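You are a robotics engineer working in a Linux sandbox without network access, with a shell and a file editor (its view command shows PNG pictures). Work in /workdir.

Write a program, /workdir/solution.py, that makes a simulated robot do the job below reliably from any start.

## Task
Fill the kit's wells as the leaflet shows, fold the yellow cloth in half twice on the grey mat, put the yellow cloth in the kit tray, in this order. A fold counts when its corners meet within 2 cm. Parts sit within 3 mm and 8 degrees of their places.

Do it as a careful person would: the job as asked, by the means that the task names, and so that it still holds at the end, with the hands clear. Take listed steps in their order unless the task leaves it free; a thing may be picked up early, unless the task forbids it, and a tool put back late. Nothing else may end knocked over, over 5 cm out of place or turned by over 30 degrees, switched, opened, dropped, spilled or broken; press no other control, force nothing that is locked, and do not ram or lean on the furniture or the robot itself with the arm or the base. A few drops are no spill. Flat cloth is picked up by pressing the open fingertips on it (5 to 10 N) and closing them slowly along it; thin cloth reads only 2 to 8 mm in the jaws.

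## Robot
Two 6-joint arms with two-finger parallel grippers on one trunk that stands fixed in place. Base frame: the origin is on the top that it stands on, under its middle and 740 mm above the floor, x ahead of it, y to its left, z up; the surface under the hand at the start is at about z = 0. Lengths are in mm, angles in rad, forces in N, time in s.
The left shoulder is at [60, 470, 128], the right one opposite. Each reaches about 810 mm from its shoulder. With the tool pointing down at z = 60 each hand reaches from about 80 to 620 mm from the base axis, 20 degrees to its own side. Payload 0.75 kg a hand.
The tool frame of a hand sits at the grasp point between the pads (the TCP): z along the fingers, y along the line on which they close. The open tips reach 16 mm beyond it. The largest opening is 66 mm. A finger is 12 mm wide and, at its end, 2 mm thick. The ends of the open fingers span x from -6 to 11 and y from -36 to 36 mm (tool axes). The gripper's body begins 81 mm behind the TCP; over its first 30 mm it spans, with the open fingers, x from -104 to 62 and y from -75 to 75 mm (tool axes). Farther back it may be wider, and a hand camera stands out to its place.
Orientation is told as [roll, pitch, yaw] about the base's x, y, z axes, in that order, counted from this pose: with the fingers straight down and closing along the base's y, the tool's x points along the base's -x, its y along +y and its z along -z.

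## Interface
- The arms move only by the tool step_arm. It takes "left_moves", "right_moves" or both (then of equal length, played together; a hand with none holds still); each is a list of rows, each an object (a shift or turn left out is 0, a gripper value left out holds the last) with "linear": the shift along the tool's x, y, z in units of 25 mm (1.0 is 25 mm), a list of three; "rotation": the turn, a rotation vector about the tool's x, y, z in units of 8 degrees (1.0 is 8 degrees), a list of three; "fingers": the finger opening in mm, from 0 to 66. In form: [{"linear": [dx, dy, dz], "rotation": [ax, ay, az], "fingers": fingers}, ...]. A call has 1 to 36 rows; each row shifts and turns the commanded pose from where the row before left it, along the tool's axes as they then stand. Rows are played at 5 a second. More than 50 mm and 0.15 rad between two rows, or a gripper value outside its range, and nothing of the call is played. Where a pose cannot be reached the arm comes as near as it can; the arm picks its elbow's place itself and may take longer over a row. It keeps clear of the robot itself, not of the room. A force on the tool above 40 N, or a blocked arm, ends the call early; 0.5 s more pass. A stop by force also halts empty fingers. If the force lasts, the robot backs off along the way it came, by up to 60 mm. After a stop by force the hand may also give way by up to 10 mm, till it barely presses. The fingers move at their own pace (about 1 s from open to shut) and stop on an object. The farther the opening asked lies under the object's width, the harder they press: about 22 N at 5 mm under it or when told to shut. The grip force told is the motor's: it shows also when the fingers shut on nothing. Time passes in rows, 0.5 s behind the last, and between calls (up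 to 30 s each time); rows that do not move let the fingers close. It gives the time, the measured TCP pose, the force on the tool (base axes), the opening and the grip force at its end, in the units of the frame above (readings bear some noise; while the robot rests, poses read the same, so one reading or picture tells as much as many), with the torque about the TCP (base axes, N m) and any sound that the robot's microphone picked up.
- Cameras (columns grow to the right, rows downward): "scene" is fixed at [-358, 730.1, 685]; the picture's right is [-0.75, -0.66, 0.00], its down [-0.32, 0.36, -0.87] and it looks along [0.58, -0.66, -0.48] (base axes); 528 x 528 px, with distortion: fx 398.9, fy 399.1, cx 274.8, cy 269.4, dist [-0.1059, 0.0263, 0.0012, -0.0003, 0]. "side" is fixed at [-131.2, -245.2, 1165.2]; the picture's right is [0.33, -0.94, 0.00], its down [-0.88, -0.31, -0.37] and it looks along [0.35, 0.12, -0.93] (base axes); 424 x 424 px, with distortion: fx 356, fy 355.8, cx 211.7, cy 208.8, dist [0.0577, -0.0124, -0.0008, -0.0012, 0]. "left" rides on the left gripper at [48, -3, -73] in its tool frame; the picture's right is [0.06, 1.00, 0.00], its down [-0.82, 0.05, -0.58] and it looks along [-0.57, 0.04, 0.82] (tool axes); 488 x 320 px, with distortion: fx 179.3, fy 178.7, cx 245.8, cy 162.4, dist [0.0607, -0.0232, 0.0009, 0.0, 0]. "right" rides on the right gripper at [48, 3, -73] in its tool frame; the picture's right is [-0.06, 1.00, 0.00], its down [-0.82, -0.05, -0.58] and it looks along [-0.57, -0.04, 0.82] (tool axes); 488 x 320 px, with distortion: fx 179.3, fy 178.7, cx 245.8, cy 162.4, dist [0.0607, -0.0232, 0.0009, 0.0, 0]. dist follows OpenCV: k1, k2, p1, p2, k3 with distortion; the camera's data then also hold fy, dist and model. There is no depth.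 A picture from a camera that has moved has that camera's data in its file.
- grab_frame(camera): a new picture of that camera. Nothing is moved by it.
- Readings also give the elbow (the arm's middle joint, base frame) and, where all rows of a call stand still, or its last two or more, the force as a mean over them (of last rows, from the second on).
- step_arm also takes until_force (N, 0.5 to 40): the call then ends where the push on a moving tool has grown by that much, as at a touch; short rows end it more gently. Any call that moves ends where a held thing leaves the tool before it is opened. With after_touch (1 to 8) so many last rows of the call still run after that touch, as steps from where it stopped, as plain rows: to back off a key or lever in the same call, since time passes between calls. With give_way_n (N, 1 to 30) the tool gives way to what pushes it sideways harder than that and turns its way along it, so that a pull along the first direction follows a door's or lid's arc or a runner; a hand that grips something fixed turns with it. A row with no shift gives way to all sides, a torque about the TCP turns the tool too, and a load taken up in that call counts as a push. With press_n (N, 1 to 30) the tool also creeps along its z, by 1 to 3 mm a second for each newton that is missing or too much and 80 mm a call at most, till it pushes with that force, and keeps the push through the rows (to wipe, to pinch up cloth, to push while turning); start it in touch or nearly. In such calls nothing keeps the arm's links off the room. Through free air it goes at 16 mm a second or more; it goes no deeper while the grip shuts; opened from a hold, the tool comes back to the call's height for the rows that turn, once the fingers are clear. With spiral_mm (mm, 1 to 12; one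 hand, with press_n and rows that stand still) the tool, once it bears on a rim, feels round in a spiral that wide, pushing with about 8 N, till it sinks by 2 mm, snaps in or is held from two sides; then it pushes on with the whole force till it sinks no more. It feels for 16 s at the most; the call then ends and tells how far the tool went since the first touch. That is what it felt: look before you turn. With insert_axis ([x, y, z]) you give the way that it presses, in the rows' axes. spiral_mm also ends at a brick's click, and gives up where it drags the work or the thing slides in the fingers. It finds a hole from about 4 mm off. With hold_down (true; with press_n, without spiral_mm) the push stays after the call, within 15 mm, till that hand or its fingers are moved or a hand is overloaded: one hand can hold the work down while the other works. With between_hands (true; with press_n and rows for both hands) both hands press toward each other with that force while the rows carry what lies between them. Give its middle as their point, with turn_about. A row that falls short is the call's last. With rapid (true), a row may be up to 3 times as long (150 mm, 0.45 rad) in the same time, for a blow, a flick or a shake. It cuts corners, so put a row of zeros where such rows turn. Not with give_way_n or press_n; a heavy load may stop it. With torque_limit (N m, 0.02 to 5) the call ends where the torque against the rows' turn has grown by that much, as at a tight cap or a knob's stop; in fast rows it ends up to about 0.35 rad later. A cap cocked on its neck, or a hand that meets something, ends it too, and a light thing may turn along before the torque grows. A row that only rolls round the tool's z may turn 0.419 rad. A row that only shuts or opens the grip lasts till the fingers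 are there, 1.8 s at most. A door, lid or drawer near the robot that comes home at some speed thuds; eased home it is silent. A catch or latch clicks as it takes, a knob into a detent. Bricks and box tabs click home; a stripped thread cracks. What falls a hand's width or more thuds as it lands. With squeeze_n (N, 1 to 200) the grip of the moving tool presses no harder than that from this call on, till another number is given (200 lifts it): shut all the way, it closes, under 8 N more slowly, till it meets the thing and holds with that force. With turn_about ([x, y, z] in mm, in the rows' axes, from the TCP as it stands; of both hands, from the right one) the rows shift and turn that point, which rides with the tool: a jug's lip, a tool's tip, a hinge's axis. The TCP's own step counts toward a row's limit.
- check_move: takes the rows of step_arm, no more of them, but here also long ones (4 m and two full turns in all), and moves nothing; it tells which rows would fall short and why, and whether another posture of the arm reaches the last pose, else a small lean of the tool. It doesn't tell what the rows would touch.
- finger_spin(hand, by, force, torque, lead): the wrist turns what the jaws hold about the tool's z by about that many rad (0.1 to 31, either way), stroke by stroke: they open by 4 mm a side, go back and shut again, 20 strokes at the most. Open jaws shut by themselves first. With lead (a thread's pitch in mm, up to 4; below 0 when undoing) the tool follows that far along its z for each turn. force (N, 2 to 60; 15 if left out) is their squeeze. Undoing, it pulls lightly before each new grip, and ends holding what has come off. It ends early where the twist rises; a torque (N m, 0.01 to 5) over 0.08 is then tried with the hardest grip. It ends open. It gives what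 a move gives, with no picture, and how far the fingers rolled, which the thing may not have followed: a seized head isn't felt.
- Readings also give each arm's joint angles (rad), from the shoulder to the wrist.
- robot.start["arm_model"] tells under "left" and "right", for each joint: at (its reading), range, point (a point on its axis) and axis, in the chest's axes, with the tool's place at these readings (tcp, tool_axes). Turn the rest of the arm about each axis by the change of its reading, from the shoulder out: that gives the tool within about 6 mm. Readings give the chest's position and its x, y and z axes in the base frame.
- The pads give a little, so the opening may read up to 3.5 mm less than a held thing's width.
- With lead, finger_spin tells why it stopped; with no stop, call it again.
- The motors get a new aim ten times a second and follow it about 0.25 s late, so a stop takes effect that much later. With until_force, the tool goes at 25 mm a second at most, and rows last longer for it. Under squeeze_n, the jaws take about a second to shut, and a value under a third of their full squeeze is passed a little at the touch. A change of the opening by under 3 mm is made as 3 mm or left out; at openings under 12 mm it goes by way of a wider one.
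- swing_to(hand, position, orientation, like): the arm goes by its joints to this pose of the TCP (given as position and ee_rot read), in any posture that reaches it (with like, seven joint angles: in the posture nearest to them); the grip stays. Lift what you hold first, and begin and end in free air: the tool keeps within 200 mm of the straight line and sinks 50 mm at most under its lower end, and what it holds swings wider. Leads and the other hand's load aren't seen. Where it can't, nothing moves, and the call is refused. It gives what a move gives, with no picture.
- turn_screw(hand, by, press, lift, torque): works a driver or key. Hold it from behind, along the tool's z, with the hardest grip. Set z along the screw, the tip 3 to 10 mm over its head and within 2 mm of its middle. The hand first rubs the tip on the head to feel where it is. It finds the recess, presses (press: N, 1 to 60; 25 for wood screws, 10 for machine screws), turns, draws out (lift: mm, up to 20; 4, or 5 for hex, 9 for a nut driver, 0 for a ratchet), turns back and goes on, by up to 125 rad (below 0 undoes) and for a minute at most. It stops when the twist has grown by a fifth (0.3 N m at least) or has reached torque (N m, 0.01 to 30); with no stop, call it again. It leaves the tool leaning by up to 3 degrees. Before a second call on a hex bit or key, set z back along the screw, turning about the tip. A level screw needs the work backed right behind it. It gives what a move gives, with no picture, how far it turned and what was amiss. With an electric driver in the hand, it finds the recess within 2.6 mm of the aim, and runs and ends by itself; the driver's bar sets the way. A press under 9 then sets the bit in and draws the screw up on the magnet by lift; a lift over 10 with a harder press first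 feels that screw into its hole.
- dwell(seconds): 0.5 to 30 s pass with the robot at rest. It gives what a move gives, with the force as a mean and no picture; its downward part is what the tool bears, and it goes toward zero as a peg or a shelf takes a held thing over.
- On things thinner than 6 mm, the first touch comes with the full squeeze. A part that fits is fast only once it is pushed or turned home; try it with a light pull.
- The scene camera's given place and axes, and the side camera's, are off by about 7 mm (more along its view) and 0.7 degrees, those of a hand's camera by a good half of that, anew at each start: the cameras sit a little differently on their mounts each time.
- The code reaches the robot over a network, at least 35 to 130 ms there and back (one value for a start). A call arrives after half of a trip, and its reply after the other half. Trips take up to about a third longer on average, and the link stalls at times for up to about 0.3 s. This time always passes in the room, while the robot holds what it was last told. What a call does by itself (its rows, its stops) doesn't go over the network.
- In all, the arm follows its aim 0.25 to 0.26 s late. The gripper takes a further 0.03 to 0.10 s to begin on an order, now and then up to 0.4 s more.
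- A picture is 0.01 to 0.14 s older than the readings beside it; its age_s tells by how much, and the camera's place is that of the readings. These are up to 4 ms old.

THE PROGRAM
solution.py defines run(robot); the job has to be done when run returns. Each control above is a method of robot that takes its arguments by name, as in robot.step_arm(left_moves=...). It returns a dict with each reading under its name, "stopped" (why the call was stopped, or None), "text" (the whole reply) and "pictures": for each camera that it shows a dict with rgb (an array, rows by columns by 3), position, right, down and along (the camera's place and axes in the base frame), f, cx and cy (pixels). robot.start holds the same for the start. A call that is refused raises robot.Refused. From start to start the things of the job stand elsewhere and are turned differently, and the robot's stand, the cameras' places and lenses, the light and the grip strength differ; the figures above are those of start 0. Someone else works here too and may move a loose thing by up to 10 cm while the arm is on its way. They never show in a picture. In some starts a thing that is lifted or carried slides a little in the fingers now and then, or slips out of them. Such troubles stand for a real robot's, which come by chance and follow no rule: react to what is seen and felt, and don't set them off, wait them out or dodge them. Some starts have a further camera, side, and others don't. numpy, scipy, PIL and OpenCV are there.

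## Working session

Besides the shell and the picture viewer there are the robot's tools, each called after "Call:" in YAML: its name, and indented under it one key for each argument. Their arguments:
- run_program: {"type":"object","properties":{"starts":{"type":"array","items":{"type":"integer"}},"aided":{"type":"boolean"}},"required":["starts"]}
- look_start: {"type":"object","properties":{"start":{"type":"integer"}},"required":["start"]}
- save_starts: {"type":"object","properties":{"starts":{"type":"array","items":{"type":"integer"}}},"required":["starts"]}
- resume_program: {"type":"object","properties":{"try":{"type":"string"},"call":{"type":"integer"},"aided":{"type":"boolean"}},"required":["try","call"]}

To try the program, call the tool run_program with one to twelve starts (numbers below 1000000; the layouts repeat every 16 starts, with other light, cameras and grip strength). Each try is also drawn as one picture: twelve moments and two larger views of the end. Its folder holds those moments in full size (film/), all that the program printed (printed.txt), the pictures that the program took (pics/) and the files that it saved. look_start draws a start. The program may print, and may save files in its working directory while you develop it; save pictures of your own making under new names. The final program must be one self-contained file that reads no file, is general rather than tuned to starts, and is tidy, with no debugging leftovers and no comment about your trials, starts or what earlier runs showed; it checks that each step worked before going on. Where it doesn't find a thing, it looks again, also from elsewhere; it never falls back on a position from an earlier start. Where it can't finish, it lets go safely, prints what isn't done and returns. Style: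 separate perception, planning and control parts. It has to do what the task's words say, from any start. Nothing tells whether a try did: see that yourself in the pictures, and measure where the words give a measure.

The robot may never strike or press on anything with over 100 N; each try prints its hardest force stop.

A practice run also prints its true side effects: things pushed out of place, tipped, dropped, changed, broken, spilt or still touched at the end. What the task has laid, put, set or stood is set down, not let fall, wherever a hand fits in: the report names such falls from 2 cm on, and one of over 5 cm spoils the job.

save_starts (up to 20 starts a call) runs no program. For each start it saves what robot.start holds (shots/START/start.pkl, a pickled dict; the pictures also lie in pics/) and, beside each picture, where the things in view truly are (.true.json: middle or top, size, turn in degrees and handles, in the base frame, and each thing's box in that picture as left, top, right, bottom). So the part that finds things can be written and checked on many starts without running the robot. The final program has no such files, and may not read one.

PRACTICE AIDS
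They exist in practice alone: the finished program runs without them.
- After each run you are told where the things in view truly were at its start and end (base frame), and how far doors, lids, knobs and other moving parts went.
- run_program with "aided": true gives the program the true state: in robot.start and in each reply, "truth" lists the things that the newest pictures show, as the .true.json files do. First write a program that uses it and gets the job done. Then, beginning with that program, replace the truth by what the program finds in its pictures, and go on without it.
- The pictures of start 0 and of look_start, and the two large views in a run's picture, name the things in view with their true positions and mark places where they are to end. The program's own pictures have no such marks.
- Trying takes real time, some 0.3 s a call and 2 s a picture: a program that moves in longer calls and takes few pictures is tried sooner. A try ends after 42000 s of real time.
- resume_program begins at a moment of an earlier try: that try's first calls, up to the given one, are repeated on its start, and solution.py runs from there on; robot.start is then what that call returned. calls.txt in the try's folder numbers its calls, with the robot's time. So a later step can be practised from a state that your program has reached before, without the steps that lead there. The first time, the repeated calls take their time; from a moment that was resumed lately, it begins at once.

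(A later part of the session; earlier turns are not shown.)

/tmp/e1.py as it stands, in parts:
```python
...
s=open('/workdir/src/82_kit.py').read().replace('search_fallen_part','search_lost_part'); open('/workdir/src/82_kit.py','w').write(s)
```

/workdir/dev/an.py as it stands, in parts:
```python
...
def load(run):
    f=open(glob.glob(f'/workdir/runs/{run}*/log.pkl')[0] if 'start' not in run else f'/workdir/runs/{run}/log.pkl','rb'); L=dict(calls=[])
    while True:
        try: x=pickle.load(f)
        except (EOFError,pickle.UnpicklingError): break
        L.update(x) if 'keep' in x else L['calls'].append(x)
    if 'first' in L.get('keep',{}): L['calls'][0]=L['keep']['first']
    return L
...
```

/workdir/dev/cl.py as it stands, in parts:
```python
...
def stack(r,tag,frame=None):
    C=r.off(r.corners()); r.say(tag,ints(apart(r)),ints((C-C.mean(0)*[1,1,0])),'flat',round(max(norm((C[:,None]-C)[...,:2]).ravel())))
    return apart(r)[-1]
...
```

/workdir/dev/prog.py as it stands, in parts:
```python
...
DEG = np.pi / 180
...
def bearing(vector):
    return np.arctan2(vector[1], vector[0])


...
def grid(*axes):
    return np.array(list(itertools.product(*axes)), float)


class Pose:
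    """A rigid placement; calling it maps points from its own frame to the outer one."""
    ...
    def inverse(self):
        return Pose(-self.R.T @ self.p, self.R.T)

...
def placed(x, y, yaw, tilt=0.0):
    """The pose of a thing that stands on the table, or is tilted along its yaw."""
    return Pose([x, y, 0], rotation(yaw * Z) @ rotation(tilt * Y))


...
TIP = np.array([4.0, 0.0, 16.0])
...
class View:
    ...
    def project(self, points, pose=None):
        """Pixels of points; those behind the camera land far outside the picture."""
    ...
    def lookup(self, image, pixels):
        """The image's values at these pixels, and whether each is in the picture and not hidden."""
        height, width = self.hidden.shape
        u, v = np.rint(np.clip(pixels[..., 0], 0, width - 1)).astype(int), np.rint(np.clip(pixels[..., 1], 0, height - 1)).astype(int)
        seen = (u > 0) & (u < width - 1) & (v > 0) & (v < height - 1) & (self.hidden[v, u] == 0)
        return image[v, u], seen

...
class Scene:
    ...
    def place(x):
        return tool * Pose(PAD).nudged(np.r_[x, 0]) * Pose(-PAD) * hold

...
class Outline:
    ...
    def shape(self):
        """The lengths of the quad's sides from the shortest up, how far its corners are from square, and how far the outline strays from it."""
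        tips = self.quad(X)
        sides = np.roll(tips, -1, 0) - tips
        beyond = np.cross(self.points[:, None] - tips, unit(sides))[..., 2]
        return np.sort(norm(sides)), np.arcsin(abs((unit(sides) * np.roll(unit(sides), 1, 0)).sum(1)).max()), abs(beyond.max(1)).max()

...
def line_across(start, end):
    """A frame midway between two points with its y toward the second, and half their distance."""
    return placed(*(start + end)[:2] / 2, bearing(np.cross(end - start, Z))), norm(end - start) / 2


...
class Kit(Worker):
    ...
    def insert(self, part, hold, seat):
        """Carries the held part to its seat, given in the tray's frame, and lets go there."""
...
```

```bash
cd /workdir; cat src/55_cloth_plans.py; cat src/80_job.py; cat /tmp/m3.py; cat exps/044.py exps/053.py | head -120
```

```text
# ======================================================================================
# Planning: sweeps with the cloth
# ======================================================================================

# How a hand may lean: about the line on which its fingers close, and toward the inner finger.
LEVEL_LEANS = grid([0, -7, 7, -14, 14, -21, 21, -28, 28], [0]) * DEG
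FREE_LEANS = np.r_[grid([0, -7, 7, -14, 14, -21, 21, -28, 28, -38, 38, -50, 50], [0]), grid([0, -14, 14, -28, 28, -42, 42], [-18, 18]),
                   grid([0, -20, 20, -38, 38], [-38, 38])] * DEG
HOVER = 90.0
RELEASE_GAP, DRAW_OFF, PACKET_DRAW = 13.0, 24.0, 14.0


@dataclass
class Stop:
    """A place that the fingertips pass and the way from them in which the inner finger lies.

    The hand may turn from that way by play.  If it is to be level, both fingertips are equally high, unless a tilt lowers the outer one.
    """
    point: np.ndarray
    inner: np.ndarray
    play: float = 0.0
    level: bool = False
    tilt: float = 0.0


@dataclass
class Sweep:
    """The tool poses of one hand from its pinch to its release; side is that of the inner finger along the tool's y."""
    poses: list
    surfaces: list
    side: int
    gap: float
    merit: float


def rate(room, ease=1.0):
    """What it costs to have this little room round an arm, and this little ease in its joints."""
    return room - 16 + 30 * np.minimum(ease - 0.3, 0) - 1e3 * ((room < 2) | (ease < 0.04))


class Choices:
    """All ways in which a hand can stand at each of its stops, and how good they are by room and reach."""

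    def __init__(self, arm, scene, stops, gap, side):
        self.side, self.gap, self.stages = side, gap, []
        for stop in stops:
            body = tips = hand_points(gap if stop is stops[0] else 8)
            if stop is stops[-1] and self.stages:
                body = np.r_[body, hand_points(RELEASE_GAP + 5)[::2] - side * DRAW_OFF * Y]
            leans = FREE_LEANS if self.stages and not stop.level else LEVEL_LEANS
            stances = np.array([(*lean, turn) for lean in leans for turn in {0, -stop.play, stop.play}])
            yaw = bearing(side * stop.inner) - np.pi / 2
            poses = [tool_pose(stop.point, yaw + turn, pitch, side * (stop.tilt - toward)) * Pose(-TIP) for pitch, toward, turn in stances]
            lowest = 0.1 if self.stages else stop.point[2] + 0.1
            poses = [pose.shifted(max(lowest - pose(tips)[:, 2].min(), 0) * Z) for pose in poses]
            joints = np.array([arm.joints(pose) for pose in poses])
            ease = np.array([arm.margin(q) for q in joints])
            kept = np.flatnonzero(ease >= min(0.04, ease.max()))
            poses, surfaces = [poses[index] for index in kept], np.float32([arm.surfaces(q, body) for q in joints[kept]])
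            merit = rate(self.room(scene, surfaces), ease[kept]) - 5 * norm(stances[kept] * [1, 1.5, 3])
            if not self.stages:
                above = [arm.joints(pose.shifted(HOVER * Z)) for pose in poses]
                merit += rate(self.room(scene, np.array([arm.surfaces(q, body) for q in above])), np.array([arm.margin(q) for q in above])) / 2
                merit -= 20 * stances[kept, 0] ** 2
            good = np.argsort(-merit)[:40]
            self.stages.append(([poses[index] for index in good], joints[kept][good], surfaces[good], merit[good], stances[kept, 0][good]))

    @staticmethod
    def room(scene, surfaces):
        return room_for(scene, np.maximum(surfaces[:, 0], [-np.inf, -np.inf, 0]))

    def best(self, stiffness, others=None):
        """The best sweep, if twisting the cloth costs stiffness and the other arm has these surfaces at the stops."""
        totals, trails, last = np.zeros(1), [[]], None
        for index, (_, joints, surfaces, merit, pitches) in enumerate(self.stages):
            if others is not None:
                merit = merit + rate(room_beside(others[index], surfaces))
            table = totals[:, None] + merit
            if last is not None:
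                steps = abs(last[0][:, None] - joints)[..., 3:].max(-1)
                table = table - 6 * steps - 1e3 * (steps > 2.6) - stiffness * abs(last[1][:, None] - pitches)
            totals, trails, last = table.max(0), [trails[before] + [choice] for choice, before in enumerate(table.argmax(0))], (joints, pitches)
        chosen = list(zip(self.stages, trails[totals.argmax()]))
        return Sweep([stage[0][choice] for stage, choice in chosen], [stage[2][choice] for stage, choice in chosen],
                     self.side, self.gap, totals.max())


def merit_of(sweeps):
    return sum(sweep.merit for sweep in sweeps.values())


def best_sweeps(arms, scene, stops, gap, stiffness):
    """The best way to take one hand, or both together, through their stops, leaning as room and reach need."""
    choices = {name: [Choices(arms[name], scene, own, gap, side) for side in (1, -1)] for name, own in stops.items()}

    def best(name, others=None):
        return max((choice.best(stiffness, others) for choice in choices[name]), key=lambda sweep: sweep.merit)

    alone = {name: best(name) for name in stops}
    if len(stops) == 1 or merit_of(alone) < IMPOSSIBLE:
        return alone
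    plans = []
    for first, second in itertools.permutations(stops):
        plan = {first: best(first, [[stop.point + np.outer(np.arange(0, 240, 20), Z)] * 2 for stop in stops[second]])}
        for name, other in ((second, first), (first, second), (second, first)):
            plan[name] = best(name, plan[other].surfaces)
        plans.append(plan)
    return max(plans, key=merit_of)


def is_clear_between(arms, scene, sweeps):
    """Whether there is room and reach on the legs from stop to stop too."""
    paths = joint_paths(arms, {name: sweep.poses for name, sweep in sweeps.items()}, 200)
    surfaces = {name: np.array([arms[name].surfaces(q, hand_points(8)) for q in path]) for name, path in paths.items()}
    if len(sweeps) == 2 and min(room_beside(*pair) for pair in zip(*surfaces.values())) <= 0:
        return False
    return all(Choices.room(scene, surfaces[name]).min() > 0 and min(map(arms[name].margin, path)) > -0.1 for name, path in paths.items())


def plan_sweeps(arms, scene, stops, gap, stiffness=0.0):
    """The sweeps through the stops; None if there is no room or reach for them."""
    for part in ({name: own[:1] for name, own in stops.items()}, stops):
        sweeps = best_sweeps(arms, scene, part, gap, stiffness)
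        if merit_of(sweeps) < IMPOSSIBLE:
            return None
    if not is_clear_between(arms, scene, sweeps):
        LOG("not clear between")
        return None
    return sweeps


# ======================================================================================
# Planning: what to do with the cloth
# ======================================================================================

SPREAD_GAP, FOLD_GAP, ARCH_GAP, STOW_GAP = 42, 44, 62, 38
# How far and how high the strip's closed edge is drawn to arch it, and at which heights, try by try, its open edge is pinched then.
ARCH_DRAW, ARCH_TOP, ARCH_PINCHES, ARCH_INSETS = 45, 22, (17, 15, 19), {"right": 14, "left": 18}
# How far from the packet's free end the inner finger stands to clasp its fold, and the tilt that takes the outer one under it.
CLASP_REACH, CLASP_TILT = 130, 10 * DEG
# Where the folded edge is laid, the best place first, and the way there: x in that place's frame, z, and a swerve and a tilt in degrees.
STRIP_PLACES = [placed(x, y, -37 * DEG) * Pose(50 * X) for x, y in ((210, 112), (212, 124), (198, 112), (200, 126), (225, 124))]
STRIP_WAY = [(-178, 155, 0, 0), (-158, 129, 0, 0), (-113, 117, 0, 0), (-22, 26, 0, 0), (0, 7, 0, 0)]
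PACKET_PLACES = [placed(x, y, yaw * DEG) for x, y, yaw in ((182, 58, -128), (190, 55, -135), (172, 72, -135), (195, 70, -128), (172, 58, -150))]
PACKET_WAY = [(-190, 155, -20, 45), (-170, 129, -20, 55), (-133, 116, 0, 55), (-48, 25, 0, 30), (-30, 11, 0, 10), (0, 9, 0, 0)]
BEHIND_FOLD = -57 * X
OPENING_PLACE = np.array([230.0, 140.0, 0.0])


@dataclass
class Move:
    """Something to do with the cloth: the hands' sweeps, where its middle will lie then, and how hard the fingertips press at first."""
    kind: str
    sweeps: dict
    middle: np.ndarray
    force: float

    @property
    def is_drag(self):
        """Whether the cloth is only drawn over the table, from one stop to another."""
        return all(len(sweep.poses) == 2 for sweep in self.sweeps.values())

    @property
    def summit(self):
        """The number of the highest stop, at which the cloth is left a moment to come to rest."""
        return int(np.argmax([pose(TIP)[2] for pose in next(iter(self.sweeps.values())).poses]))


def turning(start, end, share):
    return heading(bearing(start) + share * wrap(bearing(end) - bearing(start)))


def line_across(start, end):
    """A frame midway between two points with its y toward the second, and half their distance."""
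    return placed(*(start + end)[:2] / 2, bearing(np.cross(end - start, Z))), norm(end - start) / 2


def middle_line(outline, way):
    """The same for the line that halves the cloth across this way."""
    tips = outline.quad(way)
    return line_across(*(tips[[0, 3]] + tips[[1, 2]]) / 2)


def gate_of(scene):
    """A frame in the gap between the mast and the nearest part in its well, with its x on the way into the tray's bay."""
    part = min(PARTS, key=lambda part: norm(scene.tray(part.well.p)))
    well = at_height(scene.tray(part.well.p), 0)
    return line_across(ROBOT_FOOTPRINTS[0][2] * unit(well), well - part.radius * unit(well))[0]


def edge_options(outline, creased):
    """Pairs of corners to lift the cloth by, anticlockwise, those first that are likeliest to be the ends of one of its edges.

    Each comes with whether that is sure, which it isn't near the creased places.
    """
    corners, options = outline.corners(), []
    merits = {corner: corner.merit * all(norm((corner.tip - place)[:2]) > 70 for place in creased) for corner in corners}
    for first, second in itertools.permutations(corners, 2):
        edge, way = outline.edge(first, second), unit(second.tip - first.tip)
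        if len(edge) <= len(outline.points) / 2 and 225 < norm(second.tip - first.tip) < 345:
            passed = max([c.merit for c in corners if 0 < (c.place - first.place) % len(outline.points) < len(edge) + 30], default=0)
            bow = abs(np.cross(edge - first.tip, way)[:, 2]).max()
            straight, whole = np.exp(-(bow / 30) ** 2), np.exp(-((norm(np.diff(edge, axis=0)).sum() - CLOTH_SIDE) / 30) ** 2)
            sure = min(merits[first], merits[second]) > 0.45 + 0.2 * way[1] and bow < 24 and whole > 0.5
            options.append((merits[first] + merits[second] + straight + whole - 0.5 * passed + sure * (3 - way[1] / 2), first, second, sure))
    return [option[1:] for option in sorted(options, key=lambda option: -option[0])]


def spread_stops(pinches, place):
    """Stops that lift the cloth till it hangs from both hands, and lay it out along a frame's x, with the held edge tucked in at its origin."""
    way = np.sign(place.R[0, 0])
    ends = np.array([pinches[name].point for name in ("right", "left")])
    across, half, stops = unit(ends[1] - ends[0]), norm(ends[1] - ends[0]) / 2, {}
    inner = np.sign(pinches["left"].inner @ np.cross(across, Z)) * way * place.R[:, 0]
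    path = [(-268, 300), (-258, 240), (-215, 218), (-113, 105), (-40, 25), (0, 6)]
    for name, side in (("right", -1), ("left", 1)):
        pinch = pinches[name]
        halfway = (ends.mean(0) + place(path[0][0] * X)) / 2 + side * (half - 3) * turning(across, way * place.R[:, 1], 0.5)
        stops[name] = [pinch, Stop(pinch.point - side * 3 * across + 70 * Z, pinch.inner, 20 * DEG),
                       Stop(halfway + 220 * Z, turning(pinch.inner, inner, 0.5), 20 * DEG)]
        stops[name] += [Stop(place([x, way * side * half, z]), inner) for x, z in path]
    return stops


def folding_stops(line, spots, place, way):
    """Stops that pinch the cloth at spots along a frame's y, lift it till its halves hang together, and lay it down by a way to a place.

    Its free end brushes the table in passing and so trails flat, and the rest comes down drawn tight.
    With a swerve the left hand starts farther back, turned by that angle about the right one, and so brushes longer.
    With a tilt it bends the layers less on their way to the table, so that they are less staggered.
    """
    stops = {}
    for name, y in spots.items():
        slack = y - np.sign(y)
        stops[name] = [Stop(line(y * Y), -line.R[:, 0]), Stop(line([0, slack, 153]), -line.R[:, 0])]
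        for x, z, swerve, tilt in way:
            frame, tilt = place * placed(x, spots["right"], swerve * DEG), tilt * DEG * (name == "left")
            stops[name].append(Stop(frame([0, slack - spots["right"], z]), -frame.R[:, 0], level=z < 30 or tilt > 0, tilt=tilt))
    return stops


def skimming(layers):
    """How far above the table the fingertips begin to feel for the top one of so many layers."""
    return (1.5 + 2 * layers) * Z if layers else 0 * Z


def in_a_row(made, kind):
    return len(list(itertools.takewhile(lambda move: move.startswith(kind), made[::-1])))


class ClothPlanner:
    """Gives the moves for which there is room and reach, the best first."""

    def __init__(self, arms, scene):
        self.arms, self.scene = arms, scene
        far_edge = grid([132], np.linspace(-170, 170, 12), [5])
        squares = [placed(x, 165, 0) for x in range(255, 210, -5)]
        self.square = next((square for square in squares if room_for(scene, square(far_edge)) > 10), squares[-1])

    def next_moves(self, outline, form, spoilt, tried, made, left_at):
        """Moves that bring the job on from a form of the cloth, or undo it if it is spoilt.

        tried lists the kinds of all moves so far, made those since it was last undone, and left_at is where the fingers last let go.
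        """
        if spoilt:
            is_strip = outline.shape()[0][-1] > 0.75 * CLOTH_SIDE
            yield from self.openings(outline) if is_strip else self.peels(outline)
            yield from self.shifts(outline, OPENING_PLACE)
        elif form != SHEET:
            yield from self.second_folds(outline, tried.count("second fold")) if form == STRIP else self.stows(outline)
            yield from self.shifts(outline, (STRIP_PLACES if form == STRIP else PACKET_PLACES)[0](BEHIND_FOLD))
        elif outline.has_form(SHEET, np.clip(1.5 * (len(made) - 12), 0, 12)):
            yield from self.first_folds(outline)
        if spoilt or form == SHEET:
            yield from self.opening_moves(outline, made, left_at)

    def opening_moves(self, outline, made, left_at):
        pulled, slid, share = in_a_row(made, "pull"), in_a_row(made, "slide"), outline.area / CLOTH_SIDE ** 2
        if (in_a_row(made, "spread") and share > 0.75) or (0 < slid < 3 and share < 0.95):
            way = 1 if made[-1].endswith("near") else -1
< truncated lines 283-310 >
...loth nearest to its place."""
        corners, options = outline.outer_corners(), []
        for index, corner in enumerate(corners):
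            others = np.roll([other.tip for other in corners], -index, 0)[1:]
            spans, full = norm(corner.tip - others), (CLOTH_SIDE - 4) * np.sqrt([1, 2, 1])
            ways = unit(np.linspace(unit(corner.tip - others[0]), unit(corner.tip - others[2]), 9))
            for shift in (ways[:, None] * np.arange(30, 340, 15)[:, None]).reshape(-1, 3):
                goal = corner.tip + shift
                drawn = norm(goal - others)
                tips = np.r_[[goal], goal + np.minimum(drawn, full)[:, None] * unit(others - goal)]
                taken_up = np.minimum(drawn - spans, np.maximum(np.minimum(4 * (full - spans - 6), 1.2 * (full - spans) + 30), 0))
                merit = taken_up @ [1, 0.5, 1] * (0.6 + 0.4 * corner.merit) * (0.4 if norm(corner.tip - last) < 60 else 1)
                (x, y, _), middle = self.square.inverse()([goal, tips.mean(0)])
                merit -= norm(middle * [1, 0.6, 0]) ** 2 / 60 + (abs(x) - 0.75 * abs(y)) ** 2 / 80 + 0.05 * norm(shift)
                if x < 146 and y < 222:
                    options.append((merit, corner, shift, tips))
        for _, corner, shift, tips in sorted(options, key=lambda option: -option[0]):
            trail = np.r_[np.linspace(tips, np.roll(tips, 1, 0), 12).reshape(-1, 3), np.linspace(corner.tip, tips[0], 12)]
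            if room_for(self.scene, trail + 6 * Z) > 6 and self.lies_free(tips[:1], 6):
                yield corner, shift

    def pulls(self, outline, last):
        """Moves that draw a corner outward over the table."""
        for corner, shift in itertools.islice(self.pull_options(outline, last), 0, 90, 3):
            point = outline.foothold(corner.tip, corner.inward, 12)
            if point is not None:
                LOG("PULL", corner.tip, shift, WHICH(corner), round(norm(point - corner.tip)))
                yield from itertools.islice(self.drags("pull", point, shift, self.square(-20 * X)), 1)

    def shifts(self, outline, goal):
        """Moves that draw the folded cloth to a goal by its leading edge."""
        shift = goal - outline.centre
        lead = outline.points[(unit(outline.points - outline.centre) @ shift).argmax()]
        return self.drags("shift", lead - 25 * unit(shift), shift, goal) if norm(shift) > 25 else []

    def spreads(self, outline, tips, layers):
        """Moves that lift the cloth by a pair of corners and lay it out, away from the robot or toward it.

        Where there may be several layers, they skim the top one, a little farther in.
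        """
        inner = np.cross(Z, unit(tips[1] - tips[0]))
        points = [outline.foothold(tip, inner, SPREAD_GAP + 14 * bool(layers)) for tip in tips]
        if any(point is None for point in points) or norm(points[0] - points[1]) < 190:
            return
        options = [("spread away", ("right", "left"), placed(103, 0, 0))]
        options += [("spread near", ("left", "right"), placed(x, y, np.pi)) for x, y in ((-155, 40), (-145, 30), (-130, 30), (-120, 10))]
        for kind, names, place in options:
            pinches = {name: Stop(point + skimming(layers), inner, 15 * DEG * bool(layers)) for name, point in zip(names, points)}
            place = self.square * place
            if unit(pinches["left"].point - pinches["right"].point)[1] > -0.2:
                yield from self.moves(kind, spread_stops(pinches, place), place(-130 * X), SPREAD_GAP, 0 if layers else 5, stiffness=0)

    def unrollings(self, outline, way):
        """Moves that draw the spread cloth away (way 1) or near (-1), so that a tuck in the trailing edge rolls out."""
        edge, _ = line_across(*outline.quad(way * X)[1:3])
        for shift in grid([65, 50], [0, 20, -20, 40, -40, 60, -60], [0]) @ edge.R.T:
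            if self.lies_free(outline.points[::10] + shift, 4):
                stops = [Stop(edge(-25 * X) + step, edge.R[:, 1]) for step in (0, shift)]
                yield from self.moves("slide away" if way > 0 else "slide near", {"left": stops}, outline.centre + shift, 60, 6)

    def openings(self, outline):
        """Moves that spread a strip out again by the corners of its top layer."""
        along = outline.long_way(Y)
        left, right = outline.quad(np.cross(Z, along))[1:3]
        for inset in (26, 40, 12):
            yield from itertools.islice(self.spreads(outline, [left - inset * along, right + inset * along], 2), 1)

    def peels(self, outline):
        """Moves that skim the packet's top layer at its free end and draw it away from the fold, which so rolls open."""
        gate, tray = gate_of(self.scene), self.scene.tray
        end = line_across(*outline.quad(gate.R[:, 0])[[0, 3]])[0]
        in_tray = (abs(tray.inverse()(end(42 * X))) < TRAY_RIM).all()
        start = end([42, 0, TRAY_FLOOR * in_tray]) + skimming(4)
        if in_tray:
            via = [Stop(gate([x, 0, 62]), gate.R[:, 0], 15 * DEG) for x in (40, -25)]
            options = [(via, gate * Pose(x * X)) for x in (-240, -210, -180)]
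        else:
            ways = heading(np.array([80, 72, 88, 64, 96, 110]) * DEG)
            options = [([], placed(*(start + 310 * way)[:2], bearing(-way))) for way in ways if norm(start - OPENING_PLACE) < 140]
            options = [option for option in options if room_for(self.scene, option[1](grid(np.arange(-50, 300, 10), [-80, 80], [8]))) > 8]
        for via, place in options:
            stops = [Stop(start, end.R[:, 0], 15 * DEG), Stop(start + end.R @ [-15, 0, 38], end.R[:, 0], 15 * DEG)] + via
            stops += [Stop(place([x, 0, z]), place.R[:, 0], 15 * DEG) for x, z in ((-25, 45), (0, 10))]
            yield from self.moves("peel", {"right" if in_tray else "left": stops}, place(110 * X), SPREAD_GAP, 0)

    def first_folds(self, outline):
        """Moves that pinch the flat cloth at both ends of its middle line, and lay it down as a strip."""
        line, half = middle_line(outline, X)
        for place in STRIP_PLACES:
            stops = folding_stops(line, {"right": 20 - half, "left": half - 20}, place, STRIP_WAY)
            yield from self.moves("first fold", stops, place(BEHIND_FOLD), FOLD_GAP, 8)

    def second_folds(self, outline, tries):
        """Moves that pinch both layers of the strip at the ends of its middle line, and lay it down as a packet that faces the gate."""
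        line, half = middle_line(outline, outline.long_way(gate_of(self.scene).R[:, 0]))
        heights = {"right": ARCH_TOP, "left": ARCH_PINCHES[tries % len(ARCH_PINCHES)]}
        for place in PACKET_PLACES:
            stops = folding_stops(line * Pose(ARCH_DRAW * Y), {"right": half - ARCH_INSETS["right"], "left": ARCH_INSETS["left"] - half}, place, PACKET_WAY)
            for name, (first, *_) in stops.items():
                stops[name][:1] = [Stop(first.point + shift, first.inner, level=True) for shift in (-ARCH_DRAW * line.R[:, 1], heights[name] * Z)]
            yield from self.moves("second fold", stops, place(BEHIND_FOLD), FOLD_GAP, 8)

    def stows(self, outline):
        """Moves that take the packet by its fold and draw it over the rim into the tray's bay, so low that it never hangs."""
        gate, tray = gate_of(self.scene), self.scene.tray
        way = [Stop(gate([x, 0, z]), -gate.R[:, 0]) for x, z in ((-25, 53), (40, 58))]
        way += [Stop(tray(point), tray.R @ heading(turn * DEG), level=point[2] < 40) for point, turn in
                (((-42, 55, 58), 75), ((-38, -10, 48), 90), ((-34, -42, 30), 90), ((-32, -62, TRAY_FLOOR + 10), 90))]
        tips = outline.quad(gate.R[:, 0])
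        back, edge = (tips[0] + tips[3]) / 2, line_across(*tips[1:3])[0]
        for deeper, force in ((0, 4), (2, 7), (10, 8)):
            point = edge([edge.inverse()(back)[0] + CLASP_REACH + STOW_GAP / 2 - deeper, 0, 0.5])
            point += self.scene.floor_at(point) * Z
            ahead = [stop for stop in way[:-3] if (stop.point - point) @ gate.R[:, 0] > 10] + way[-3:]
            stops = [Stop(point, -edge.R[:, 0], tilt=CLASP_TILT), Stop(point + edge.R @ [5, 0, 30], -edge.R[:, 0])] + ahead
            yield from self.moves("stow", {"right": stops}, at_height(tray(-32 * X), 0), STOW_GAP, force)


def cloth_lookouts(arm, spot, spread):
    """Tool poses from which a hand's camera sees the table round a spot, strip by strip, from as nearly above as it can."""
    toward = np.sign(arm.shoulder[1])
    poses = []
    for x, y in np.array([(-0.45, 0.95), (0.45, 0.3), (-0.45, -0.3), (0.45, -0.95)]) * [spread, toward * spread]:
        target = at_height(spot, 0) + [x, y, 0]
        options = (gaze(arm, target + [0, toward * 70, height] + back * unit((arm.shoulder - target) * [1, 1, 0]), target, -toward * 90 * DEG)
                   for back in (0, 40, -40, 80, -80, 120, 170, 230, 300) for height in (330, 290))
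        poses += itertools.islice((pose for pose in options if arm.margin(arm.joints(pose)) > 0.06), 1)
    return poses


def gaze(arm, eye, spot, yaw):
    """A tool pose with the camera at eye that has a spot in the part of its picture that the fingers leave free."""
    level = tool_pose([0, 0, 0], yaw).R
    sight, wanted = level @ unit([-0.25, 0, 1]), unit(spot - eye)
    R = rotation(unit(np.cross(sight, wanted)) * np.arccos(sight @ wanted)) @ level
    return Pose(eye - R @ arm.mount.p, R)


# ======================================================================================
# The job: getting to know the table
# ======================================================================================

# Poses from which the hands look the table over, high above all on it: x, y, z, yaw and pitch in degrees.
SURVEY = [{"left": (270, 300, 300, -30, 10), "right": (230, -270, 300, 0, 15)},
          {"left": (340, 330, 240, 10, 20), "right": (330, -400, 250, -10, 20)},
          {"left": (290, 260, 190, -50, -10), "right": (330, -330, 200, 55, 10)},
          {"left": (240, 230, 260, -90, 5), "right": (230, -290, 165, 90, 5)},
          {"left": (250, 240, 170, -150, 10), "right": (250, -170, 165, 115, 15)},
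          {"left": (290, 200, 190, -115, -15), "right": (270, -100, 230, 60, 10)},
          {"left": (280, 70, 170, -95, -10), "right": (230, -230, 165, 30, 15)},
          {"left": (170, 70, 200, -60, -5), "right": (190, -300, 190, -15, -15)}]


def look_over(driver, rise):
    """Takes both hands through the survey's poses, raised by rise; gives their views and sets their cameras' mounts by them."""
    for name, arm in driver.arms.items():
        arm.errors = np.zeros_like(arm.errors)
        driver.synchronise(name)
    driver.move({name: Pose(at_height(hand.pose.p - 30 * X, max(hand.pose.p[2], 280)), hand.pose.R) for name, hand in driver.hands.items()},
                gaps=dict.fromkeys(driver.hands, FULL_GAP))
    views, mounts = [], {name: [] for name in driver.hands}
    for stop in SURVEY:
        driver.move({name: tool_pose(spot[:3] + rise * Z, spot[3] * DEG, spot[4] * DEG) for name, spot in stop.items()}, rest=1)
        for name in stop:
            views.append(driver.look(name))
            mounts[name].append(driver.hands[name].read.inverse() * views[-1].read_pose)
    for name, arm in driver.arms.items():
        arm.mount = Pose(np.mean([m.p for m in mounts[name]], 0), Rotation.from_matrix([m.R for m in mounts[name]]).mean().as_matrix())
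    for view in views:
        arm = driver.arms[view.hand]
        view.joints = arm.read_joints(view.read_pose * arm.mount.inverse())
    return views


def survey(driver):
    """Finds the things on the table and calibrates the arms on them; gives the scene and a rough outline of the cloth."""
    for rise in (0, 25, 50):
        views = look_over(driver, rise)
        scene = calibrate(driver.arms, views)
        if scene:
            found = {part: search_part(views, part, scene) for part in PARTS}
            LOG("parts", [pose and pose.p for pose in found.values()])
            scene.parts = {part: pose for part, pose in found.items() if pose}
            return scene, Outline(views, scene, scene.mat.p, 500, 4)
    raise Unfinished("the mat and the tray can't be made out")
import sys,os; sys.path.insert(0,'/workdir/dev')
from an import *
D=pickle.load(open('/tmp/arch_views.pkl','rb')); E=[]
for run,t,v,sc,pl,pr,C in D:
    f,half=line_across(pl(TIP),pr(TIP)); f=f*Pose(-half*Y)
    c=f.inverse()(C); A,B=c[c[:,0]<0].mean(0),c[c[:,0]>0].mean(0); s=placed(*(A+B)[:2]/2,bearing(B-A)).inverse()(np.zeros(3))
    m=strip_middle(v,f); print(run,t[-5:],round(-s[0],1),m,v.gap)
    if m is not None: E.append(m+s[0])
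print(np.mean(E),np.std(E))
import sys; sys.path.insert(0,'/workdir/dev')
from bench import *
def tilted(pose,side,deg):
    if deg is None: return pose
    roll,pitch,yaw=Rotation.from_matrix(pose.R@POINTING_DOWN).as_euler('xyz')
    return tool_pose(pose(TIP),yaw,pitch,side*deg*DEG)*Pose(-TIP)
def before(r):
    near_parts_only()
    insets,gap=(({"right":28,"left":14},44),({"right":16,"left":16},36))[START%2]
    P.ARCH_INSETS=insets; r.say('VARIANT',insets,gap)
    carry0,pinch0,folds0=P.Grips.carry,P.Grips.pinch_in_turn,P.ClothPlanner.second_folds
    def folds(p,o):
        for m in folds0(p,o): m.sweeps['right'].gap=gap; yield m
    def pinch(g,sw,f): note_order(r); pinch0(g,sw,f)
    def carry(g,sw,stops):
        if r.move.kind!='second fold' or stops.stop is not None: return carry0(g,sw,stops)
        N=None; r.say('rolls',{n:ints([s.side*Rotation.from_matrix(p.R@POINTING_DOWN).as_euler('xyz')[0]/DEG for p in s.poses[3:]]) for n,s in sw.items()})
        for tag,left,right,speed in (('base',[N]*6,[N]*6,105),('left60',[60,60,60,30,N,N],[N]*6,105),('both45',[45,45,45,25,N,N],[45,45,45,25,N,N],105),
                                     ('left80',[80,80,70,35,N,N],[N]*6,105),('left0',[0]*6,[N]*6,105),('fast',[N]*6,[N]*6,205),('slow',[N]*6,[N]*6,50)):
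            routes={n:[tilted(p,sw[n].side,t) for p,t in zip(sw[n].poses[3:],T)] for n,T in (('left',left),('right',right))}
            if not is_clear_between(r.d.arms,g.scene,{n:Sweep([g.hands[n].goal]+v,None,0,0,0) for n,v in routes.items()}): r.say('not clear',tag); continue
            r.d.move({n:v[0] for n,v in routes.items()},105,rest=2); stack(r,'hang')
            r.d.move({n:v[1:] for n,v in routes.items()},speed); stack(r,tag)
            r.d.move({n:[s.poses[-1].shifted(60*Z+.3*(s.poses[3].p-s.poses[-1].p)*[1,1,0]),s.poses[3].shifted(.3*(s.poses[-1].p-s.poses[3].p)*[1,1,0]),s.poses[3]] for n,s in sw.items()},105)
        r.d.move({n:s.poses[3] for n,s in sw.items()},105,rest=2); stack(r,'hang')
        carry0(g,sw,stops); stack(r,'landed')
    P.Grips.carry,P.Grips.pinch_in_turn,P.ClothPlanner.second_folds=carry,pinch,folds
def after(r,c,kind):
    if kind=='second fold': stack(r,'left'); raise TimeUp
run=job(400,after,before)
import sys; sys.path.insert(0,'/workdir/dev')
from ab import *
run=arch(214,'/workdir/exps/214_283.pkl')
```

```bash
cd /workdir; python3 dev/build.py; cat dev/build.py; cat dev/an.py | head -60; cat > /tmp/m4.py <<'EOF'
import sys,os; sys.path.insert(0,'/workdir/dev')
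from an import *
D=pickle.load(open('/tmp/arch_views.pkl','rb'))
def chords(view, place, ys):
    steps = np.arange(75, 170, 0.5)
    rays = grid([1, -1], ys, steps).reshape(2, -1, len(steps), 3)
    points = place(np.stack([rays[..., 0] * rays[..., 2], rays[..., 1], np.full(rays.shape[:-1], 3)], -1))
    values, seen = view.lookup(view.yellowness, view.project(points))
    ends = (seen & (values > 0.45)).argmin(-1)
    ok = ((ends > 0) & (seen.cumprod(-1).sum(-1) > ends + 6))
    return np.where(ok,steps[ends],np.nan)
ys=np.arange(-10,71,8)
np.set_printoptions(linewidth=200,precision=0,suppress=True)
for run,t,v,sc,pl,pr,C in D:
    f,half=line_across(pl(TIP),pr(TIP)); f=f*Pose(-half*Y)
    c=f.inverse()(C); A,B=c[c[:,0]<0].mean(0),c[c[:,0]>0].mean(0); s=placed(*(A+B)[:2]/2,bearing(B-A)).inverse()(np.zeros(3))
    ch=chords(v,f,ys)
    print(run,t[-5:],round(-s[0],1),'gap',v.gap,'ang',round(bearing(B-A)/DEG,1)); print('   ',(ch[0]-ch[1])/2,'\n   ',ch[0]+ch[1])
EOF
python3 /tmp/m4.py
```

```text
import glob
open('/workdir/dev/prog.py','w').write(''.join(open(f).read() for f in sorted(glob.glob('/workdir/src/*.py')))+'\n\ndef LOG(*a): pass\nSNAP=LOOKED=WHICH=LOG\n')
import sys,pickle,glob
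sys.path.insert(0,'/workdir/dev')
import numpy as np, cv2
from prog import *
import prog as P
np.set_printoptions(precision=1,suppress=True,linewidth=200)
def load(run):
    f=open(glob.glob(f'/workdir/runs/{run}*/log.pkl')[0] if 'start' not in run else f'/workdir/runs/{run}/log.pkl','rb'); L=dict(calls=[])
    while True:
        try: x=pickle.load(f)
        except (EOFError,pickle.UnpicklingError): break
        L.update(x) if 'keep' in x else L['calls'].append(x)
    if 'first' in L.get('keep',{}): L['calls'][0]=L['keep']['first']
    return L
def sheet(ims,cols,path='/tmp/s.png',scale=1,labels=None):
    ims=[np.clip(i,0,255).astype(np.uint8) for i in ims]
    ims=[np.dstack([i]*3) if i.ndim==2 else i for i in ims]
    if scale!=1: ims=[cv2.resize(i,None,fx=scale,fy=scale,interpolation=cv2.INTER_CUBIC if scale>1 else cv2.INTER_AREA) for i in ims]
    h=max(i.shape[0] for i in ims); w=max(i.shape[1] for i in ims); rows=-(-len(ims)//cols)
    S=np.zeros((rows*h,cols*w,3),np.uint8)
    for k,i in enumerate(ims):
        i=i.copy()
        if labels: cv2.putText(i,str(labels[k]),(3,14),0,0.45,(255,0,255),1)
        S[k//cols*h:k//cols*h+i.shape[0],k%cols*w:k%cols*w+i.shape[1]]=i
    cv2.imwrite(path,S[...,::-1])
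def dots(im,px,col=(255,0,0),s=1,r=1):
    for p in np.reshape(px,(-1,2)):
        if abs(p).max()<5000: cv2.circle(im,tuple(int(round(v*16)) for v in ((p+.5)*s-.5)),int(r*16),col,-1,cv2.LINE_AA,4)
def big(v,s): return cv2.resize(np.clip(v.rgb,0,255).astype(np.uint8),None,fx=s,fy=s,interpolation=cv2.INTER_CUBIC)
def grabs(L,cam=None):
    return [(i,c) for i,c in enumerate(L['calls']) if c['name']=='grab_frame' and (cam is None or c['kw']['camera']==cam)]
def rebuild(L,upto=None):
    """driver + hand views from a log"""
    class R: start=L['calls'][0]['reply']
    d=Driver(R()); views=[]; mounts={'left':[],'right':[]}
    for i,c in enumerate(L['calls'][:upto]):
        if c['name']=='grab_frame':
            cam=c['kw']['camera']; v=View(c['reply']['pictures'][cam]); v.index=i; v.truth=c['truth']
            if cam in d.hands:
                h=d.hands[cam]; v.hand=cam; v.gap=h.gap; mounts[cam].append(h.read.inverse()*v.read_pose); views.append(v)
        elif 'left_position' in c['reply']: d.take(c['reply'])
    for n,a in d.arms.items():
        if mounts[n]: a.mount=Pose(np.mean([m.p for m in mounts[n]],0),Rotation.from_matrix([m.R for m in mounts[n]]).mean().as_matrix())
    for v in views: a=d.arms[v.hand]; v.joints=a.read_joints(v.read_pose*a.mount.inverse())
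    return d,views
def calibrated(run):
    """log, scene, all hand views with calibrated poses"""
    L=load(run); d,views=rebuild(L); arms=L['keep']['arms']
    for v in views:
        a=arms[v.hand]; v.joints=a.read_joints(v.read_pose*a.mount.inverse()); v.pose=a.true_pose(v.joints)*a.true_mount(); v.hide_fingers(a.true_mount())
    return L,L['keep']['scene'],views
043_start187 pinch -2.5 gap 3.4 ang -0.9
    [ 1. -0.  0. -0. nan nan nan nan nan nan nan] 
    [242. 242. 244. 244.  nan  nan  nan  nan  nan  nan  nan]
043_start190 pinch 0.7 gap 4.4 ang 1.5
    [ 7.  6.  5.  4.  3.  3.  2. nan nan nan nan] 
    [243. 244. 247. 247. 246. 244. 247.  nan  nan  nan  nan]
043_start192 pinch -0.7 gap 4.8 ang -0.3
    [ 8.  7.  6. nan nan nan nan nan nan nan nan] 
    [242. 245. 247.  nan  nan  nan  nan  nan  nan  nan  nan]
043_start193 pinch 3.4 gap 3.9 ang 0.8
    [ 2.  4.  3. nan nan nan nan nan nan nan nan] 
    [239. 246. 244.  nan  nan  nan  nan  nan  nan  nan  nan]
043_start194 pinch 8.8 gap 8.7 ang 4.1
    [10.  9. 10.  9.  8. nan nan nan nan nan nan] 
    [244. 244. 244. 246. 246.  nan  nan  nan  nan  nan  nan]
043_start195 pinch 0.4 gap 4.8 ang 1.0
    [ 3. nan nan nan nan nan nan nan nan nan nan] 
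    [242.  nan  nan  nan  nan  nan  nan  nan  nan  nan  nan]
043_start196 pinch 1.8 gap 8.5 ang 2.3
    [ 6.  5.  4. nan nan nan nan nan nan nan nan] 
    [251. 250. 249.  nan  nan  nan  nan  nan  nan  nan  nan]
043_start198 pinch -0.2 gap 4.8 ang 0.6
    [nan nan nan nan nan nan nan nan nan nan nan] 
    [nan nan nan nan nan nan nan nan nan nan nan]
044_start199 pinch -3.1 gap 4.5 ang -0.7
    [ 0.  0. -0. -1. -1. -1. nan nan nan nan nan] 
    [239. 238. 240. 242. 246. 252.  nan  nan  nan  nan  nan]
044_start200 pinch 13.6 gap 4.2 ang 10.4
    [nan nan -5. nan nan nan nan nan nan nan nan] 
    [ nan  nan 210.  nan  nan  nan  nan  nan  nan  nan  nan]
044_start201 pinch 0.2 gap 8.2 ang 1.2
    [ 4.  3.  2. nan nan nan nan nan nan nan nan] 
    [244. 242. 242.  nan  nan  nan  nan  nan  nan  nan  nan]
044_start203 pinch 10.3 gap 4.3 ang 4.5
    [13. 12. 10.  9. nan nan nan nan nan nan nan] 
    [232. 233. 234. 236.  nan  nan  nan  nan  nan  nan  nan]
044_start205 pinch -2.0 gap 4.2 ang -0.1
    [ 4.  4. nan nan nan nan nan nan nan nan nan] 
    [247. 253.  nan  nan  nan  nan  nan  nan  nan  nan  nan]
044_start206 pinch 2.5 gap 3.9 ang 1.8
    [ 5.  5.  4.  3.  2.  2. nan nan nan nan nan] 
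    [246. 246. 248. 248. 248. 248.  nan  nan  nan  nan  nan]
044_start207 pinch -0.7 gap 5.2 ang 1.8
    [ 3.  2.  2. nan nan nan nan nan nan nan nan] 
    [236. 236. 238.  nan  nan  nan  nan  nan  nan  nan  nan]
044_start209 pinch 5.6 gap 8.6 ang 3.7
    [ 8.  6.  7. nan nan nan nan nan nan nan nan] 
    [247. 248. 252.  nan  nan  nan  nan  nan  nan  nan  nan]
044_start210 pinch -2.4 gap 4.4 ang 0.0
    [-0.  0. nan nan nan nan nan nan nan nan nan] 
    [241. 250.  nan  nan  nan  nan  nan  nan  nan  nan  nan]
047_start214  down -2.1 gap 61.9 ang 0.3
    [nan  0.  0.  0. nan nan nan nan nan nan nan] 
    [ nan 255. 256. 252.  nan  nan  nan  nan  nan  nan  nan]
047_start214 pinch -3.2 gap 4.8 ang 0.4
    [-8. -1. -0. -1. nan nan nan nan nan nan nan] 
    [229. 246. 248. 246.  nan  nan  nan  nan  nan  nan  nan]
049_start214  down -0.7 gap 61.9 ang 1.3
    [nan -3.  2.  2.  1. nan nan nan nan nan nan] 
    [ nan 243. 252. 250. 248.  nan  nan  nan  nan  nan  nan]
049_start214 pinch -3.4 gap 4.6 ang 0.8
    [-2. -2. -0. -1. -1. nan nan nan nan nan nan] 
    [238. 245. 248. 244. 244.  nan  nan  nan  nan  nan  nan]
051_start214  down -2.4 gap 61.9 ang 0.4
    [-2.  0.  0. -0. -0. nan nan nan nan nan nan] 
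    [244. 253. 252. 248. 248.  nan  nan  nan  nan  nan  nan]
051_start214 pinch -1.5 gap 4.6 ang 0.8
    [-1.  1.  1.  1.  0. -0. nan nan nan nan nan] 
    [238. 246. 247. 244. 242. 244.  nan  nan  nan  nan  nan]
052_start214  down -1.2 gap 61.9 ang -3.3
    [ 1.  2.  3.  1. nan nan nan nan nan nan nan] 
    [246. 252. 256. 254.  nan  nan  nan  nan  nan  nan  nan]
052_start214 pinch -2.1 gap 4.2 ang -3.3
    [-2.  2.  2.  0. nan nan nan nan nan nan nan] 
    [236. 242. 245. 245.  nan  nan  nan  nan  nan  nan  nan]
```

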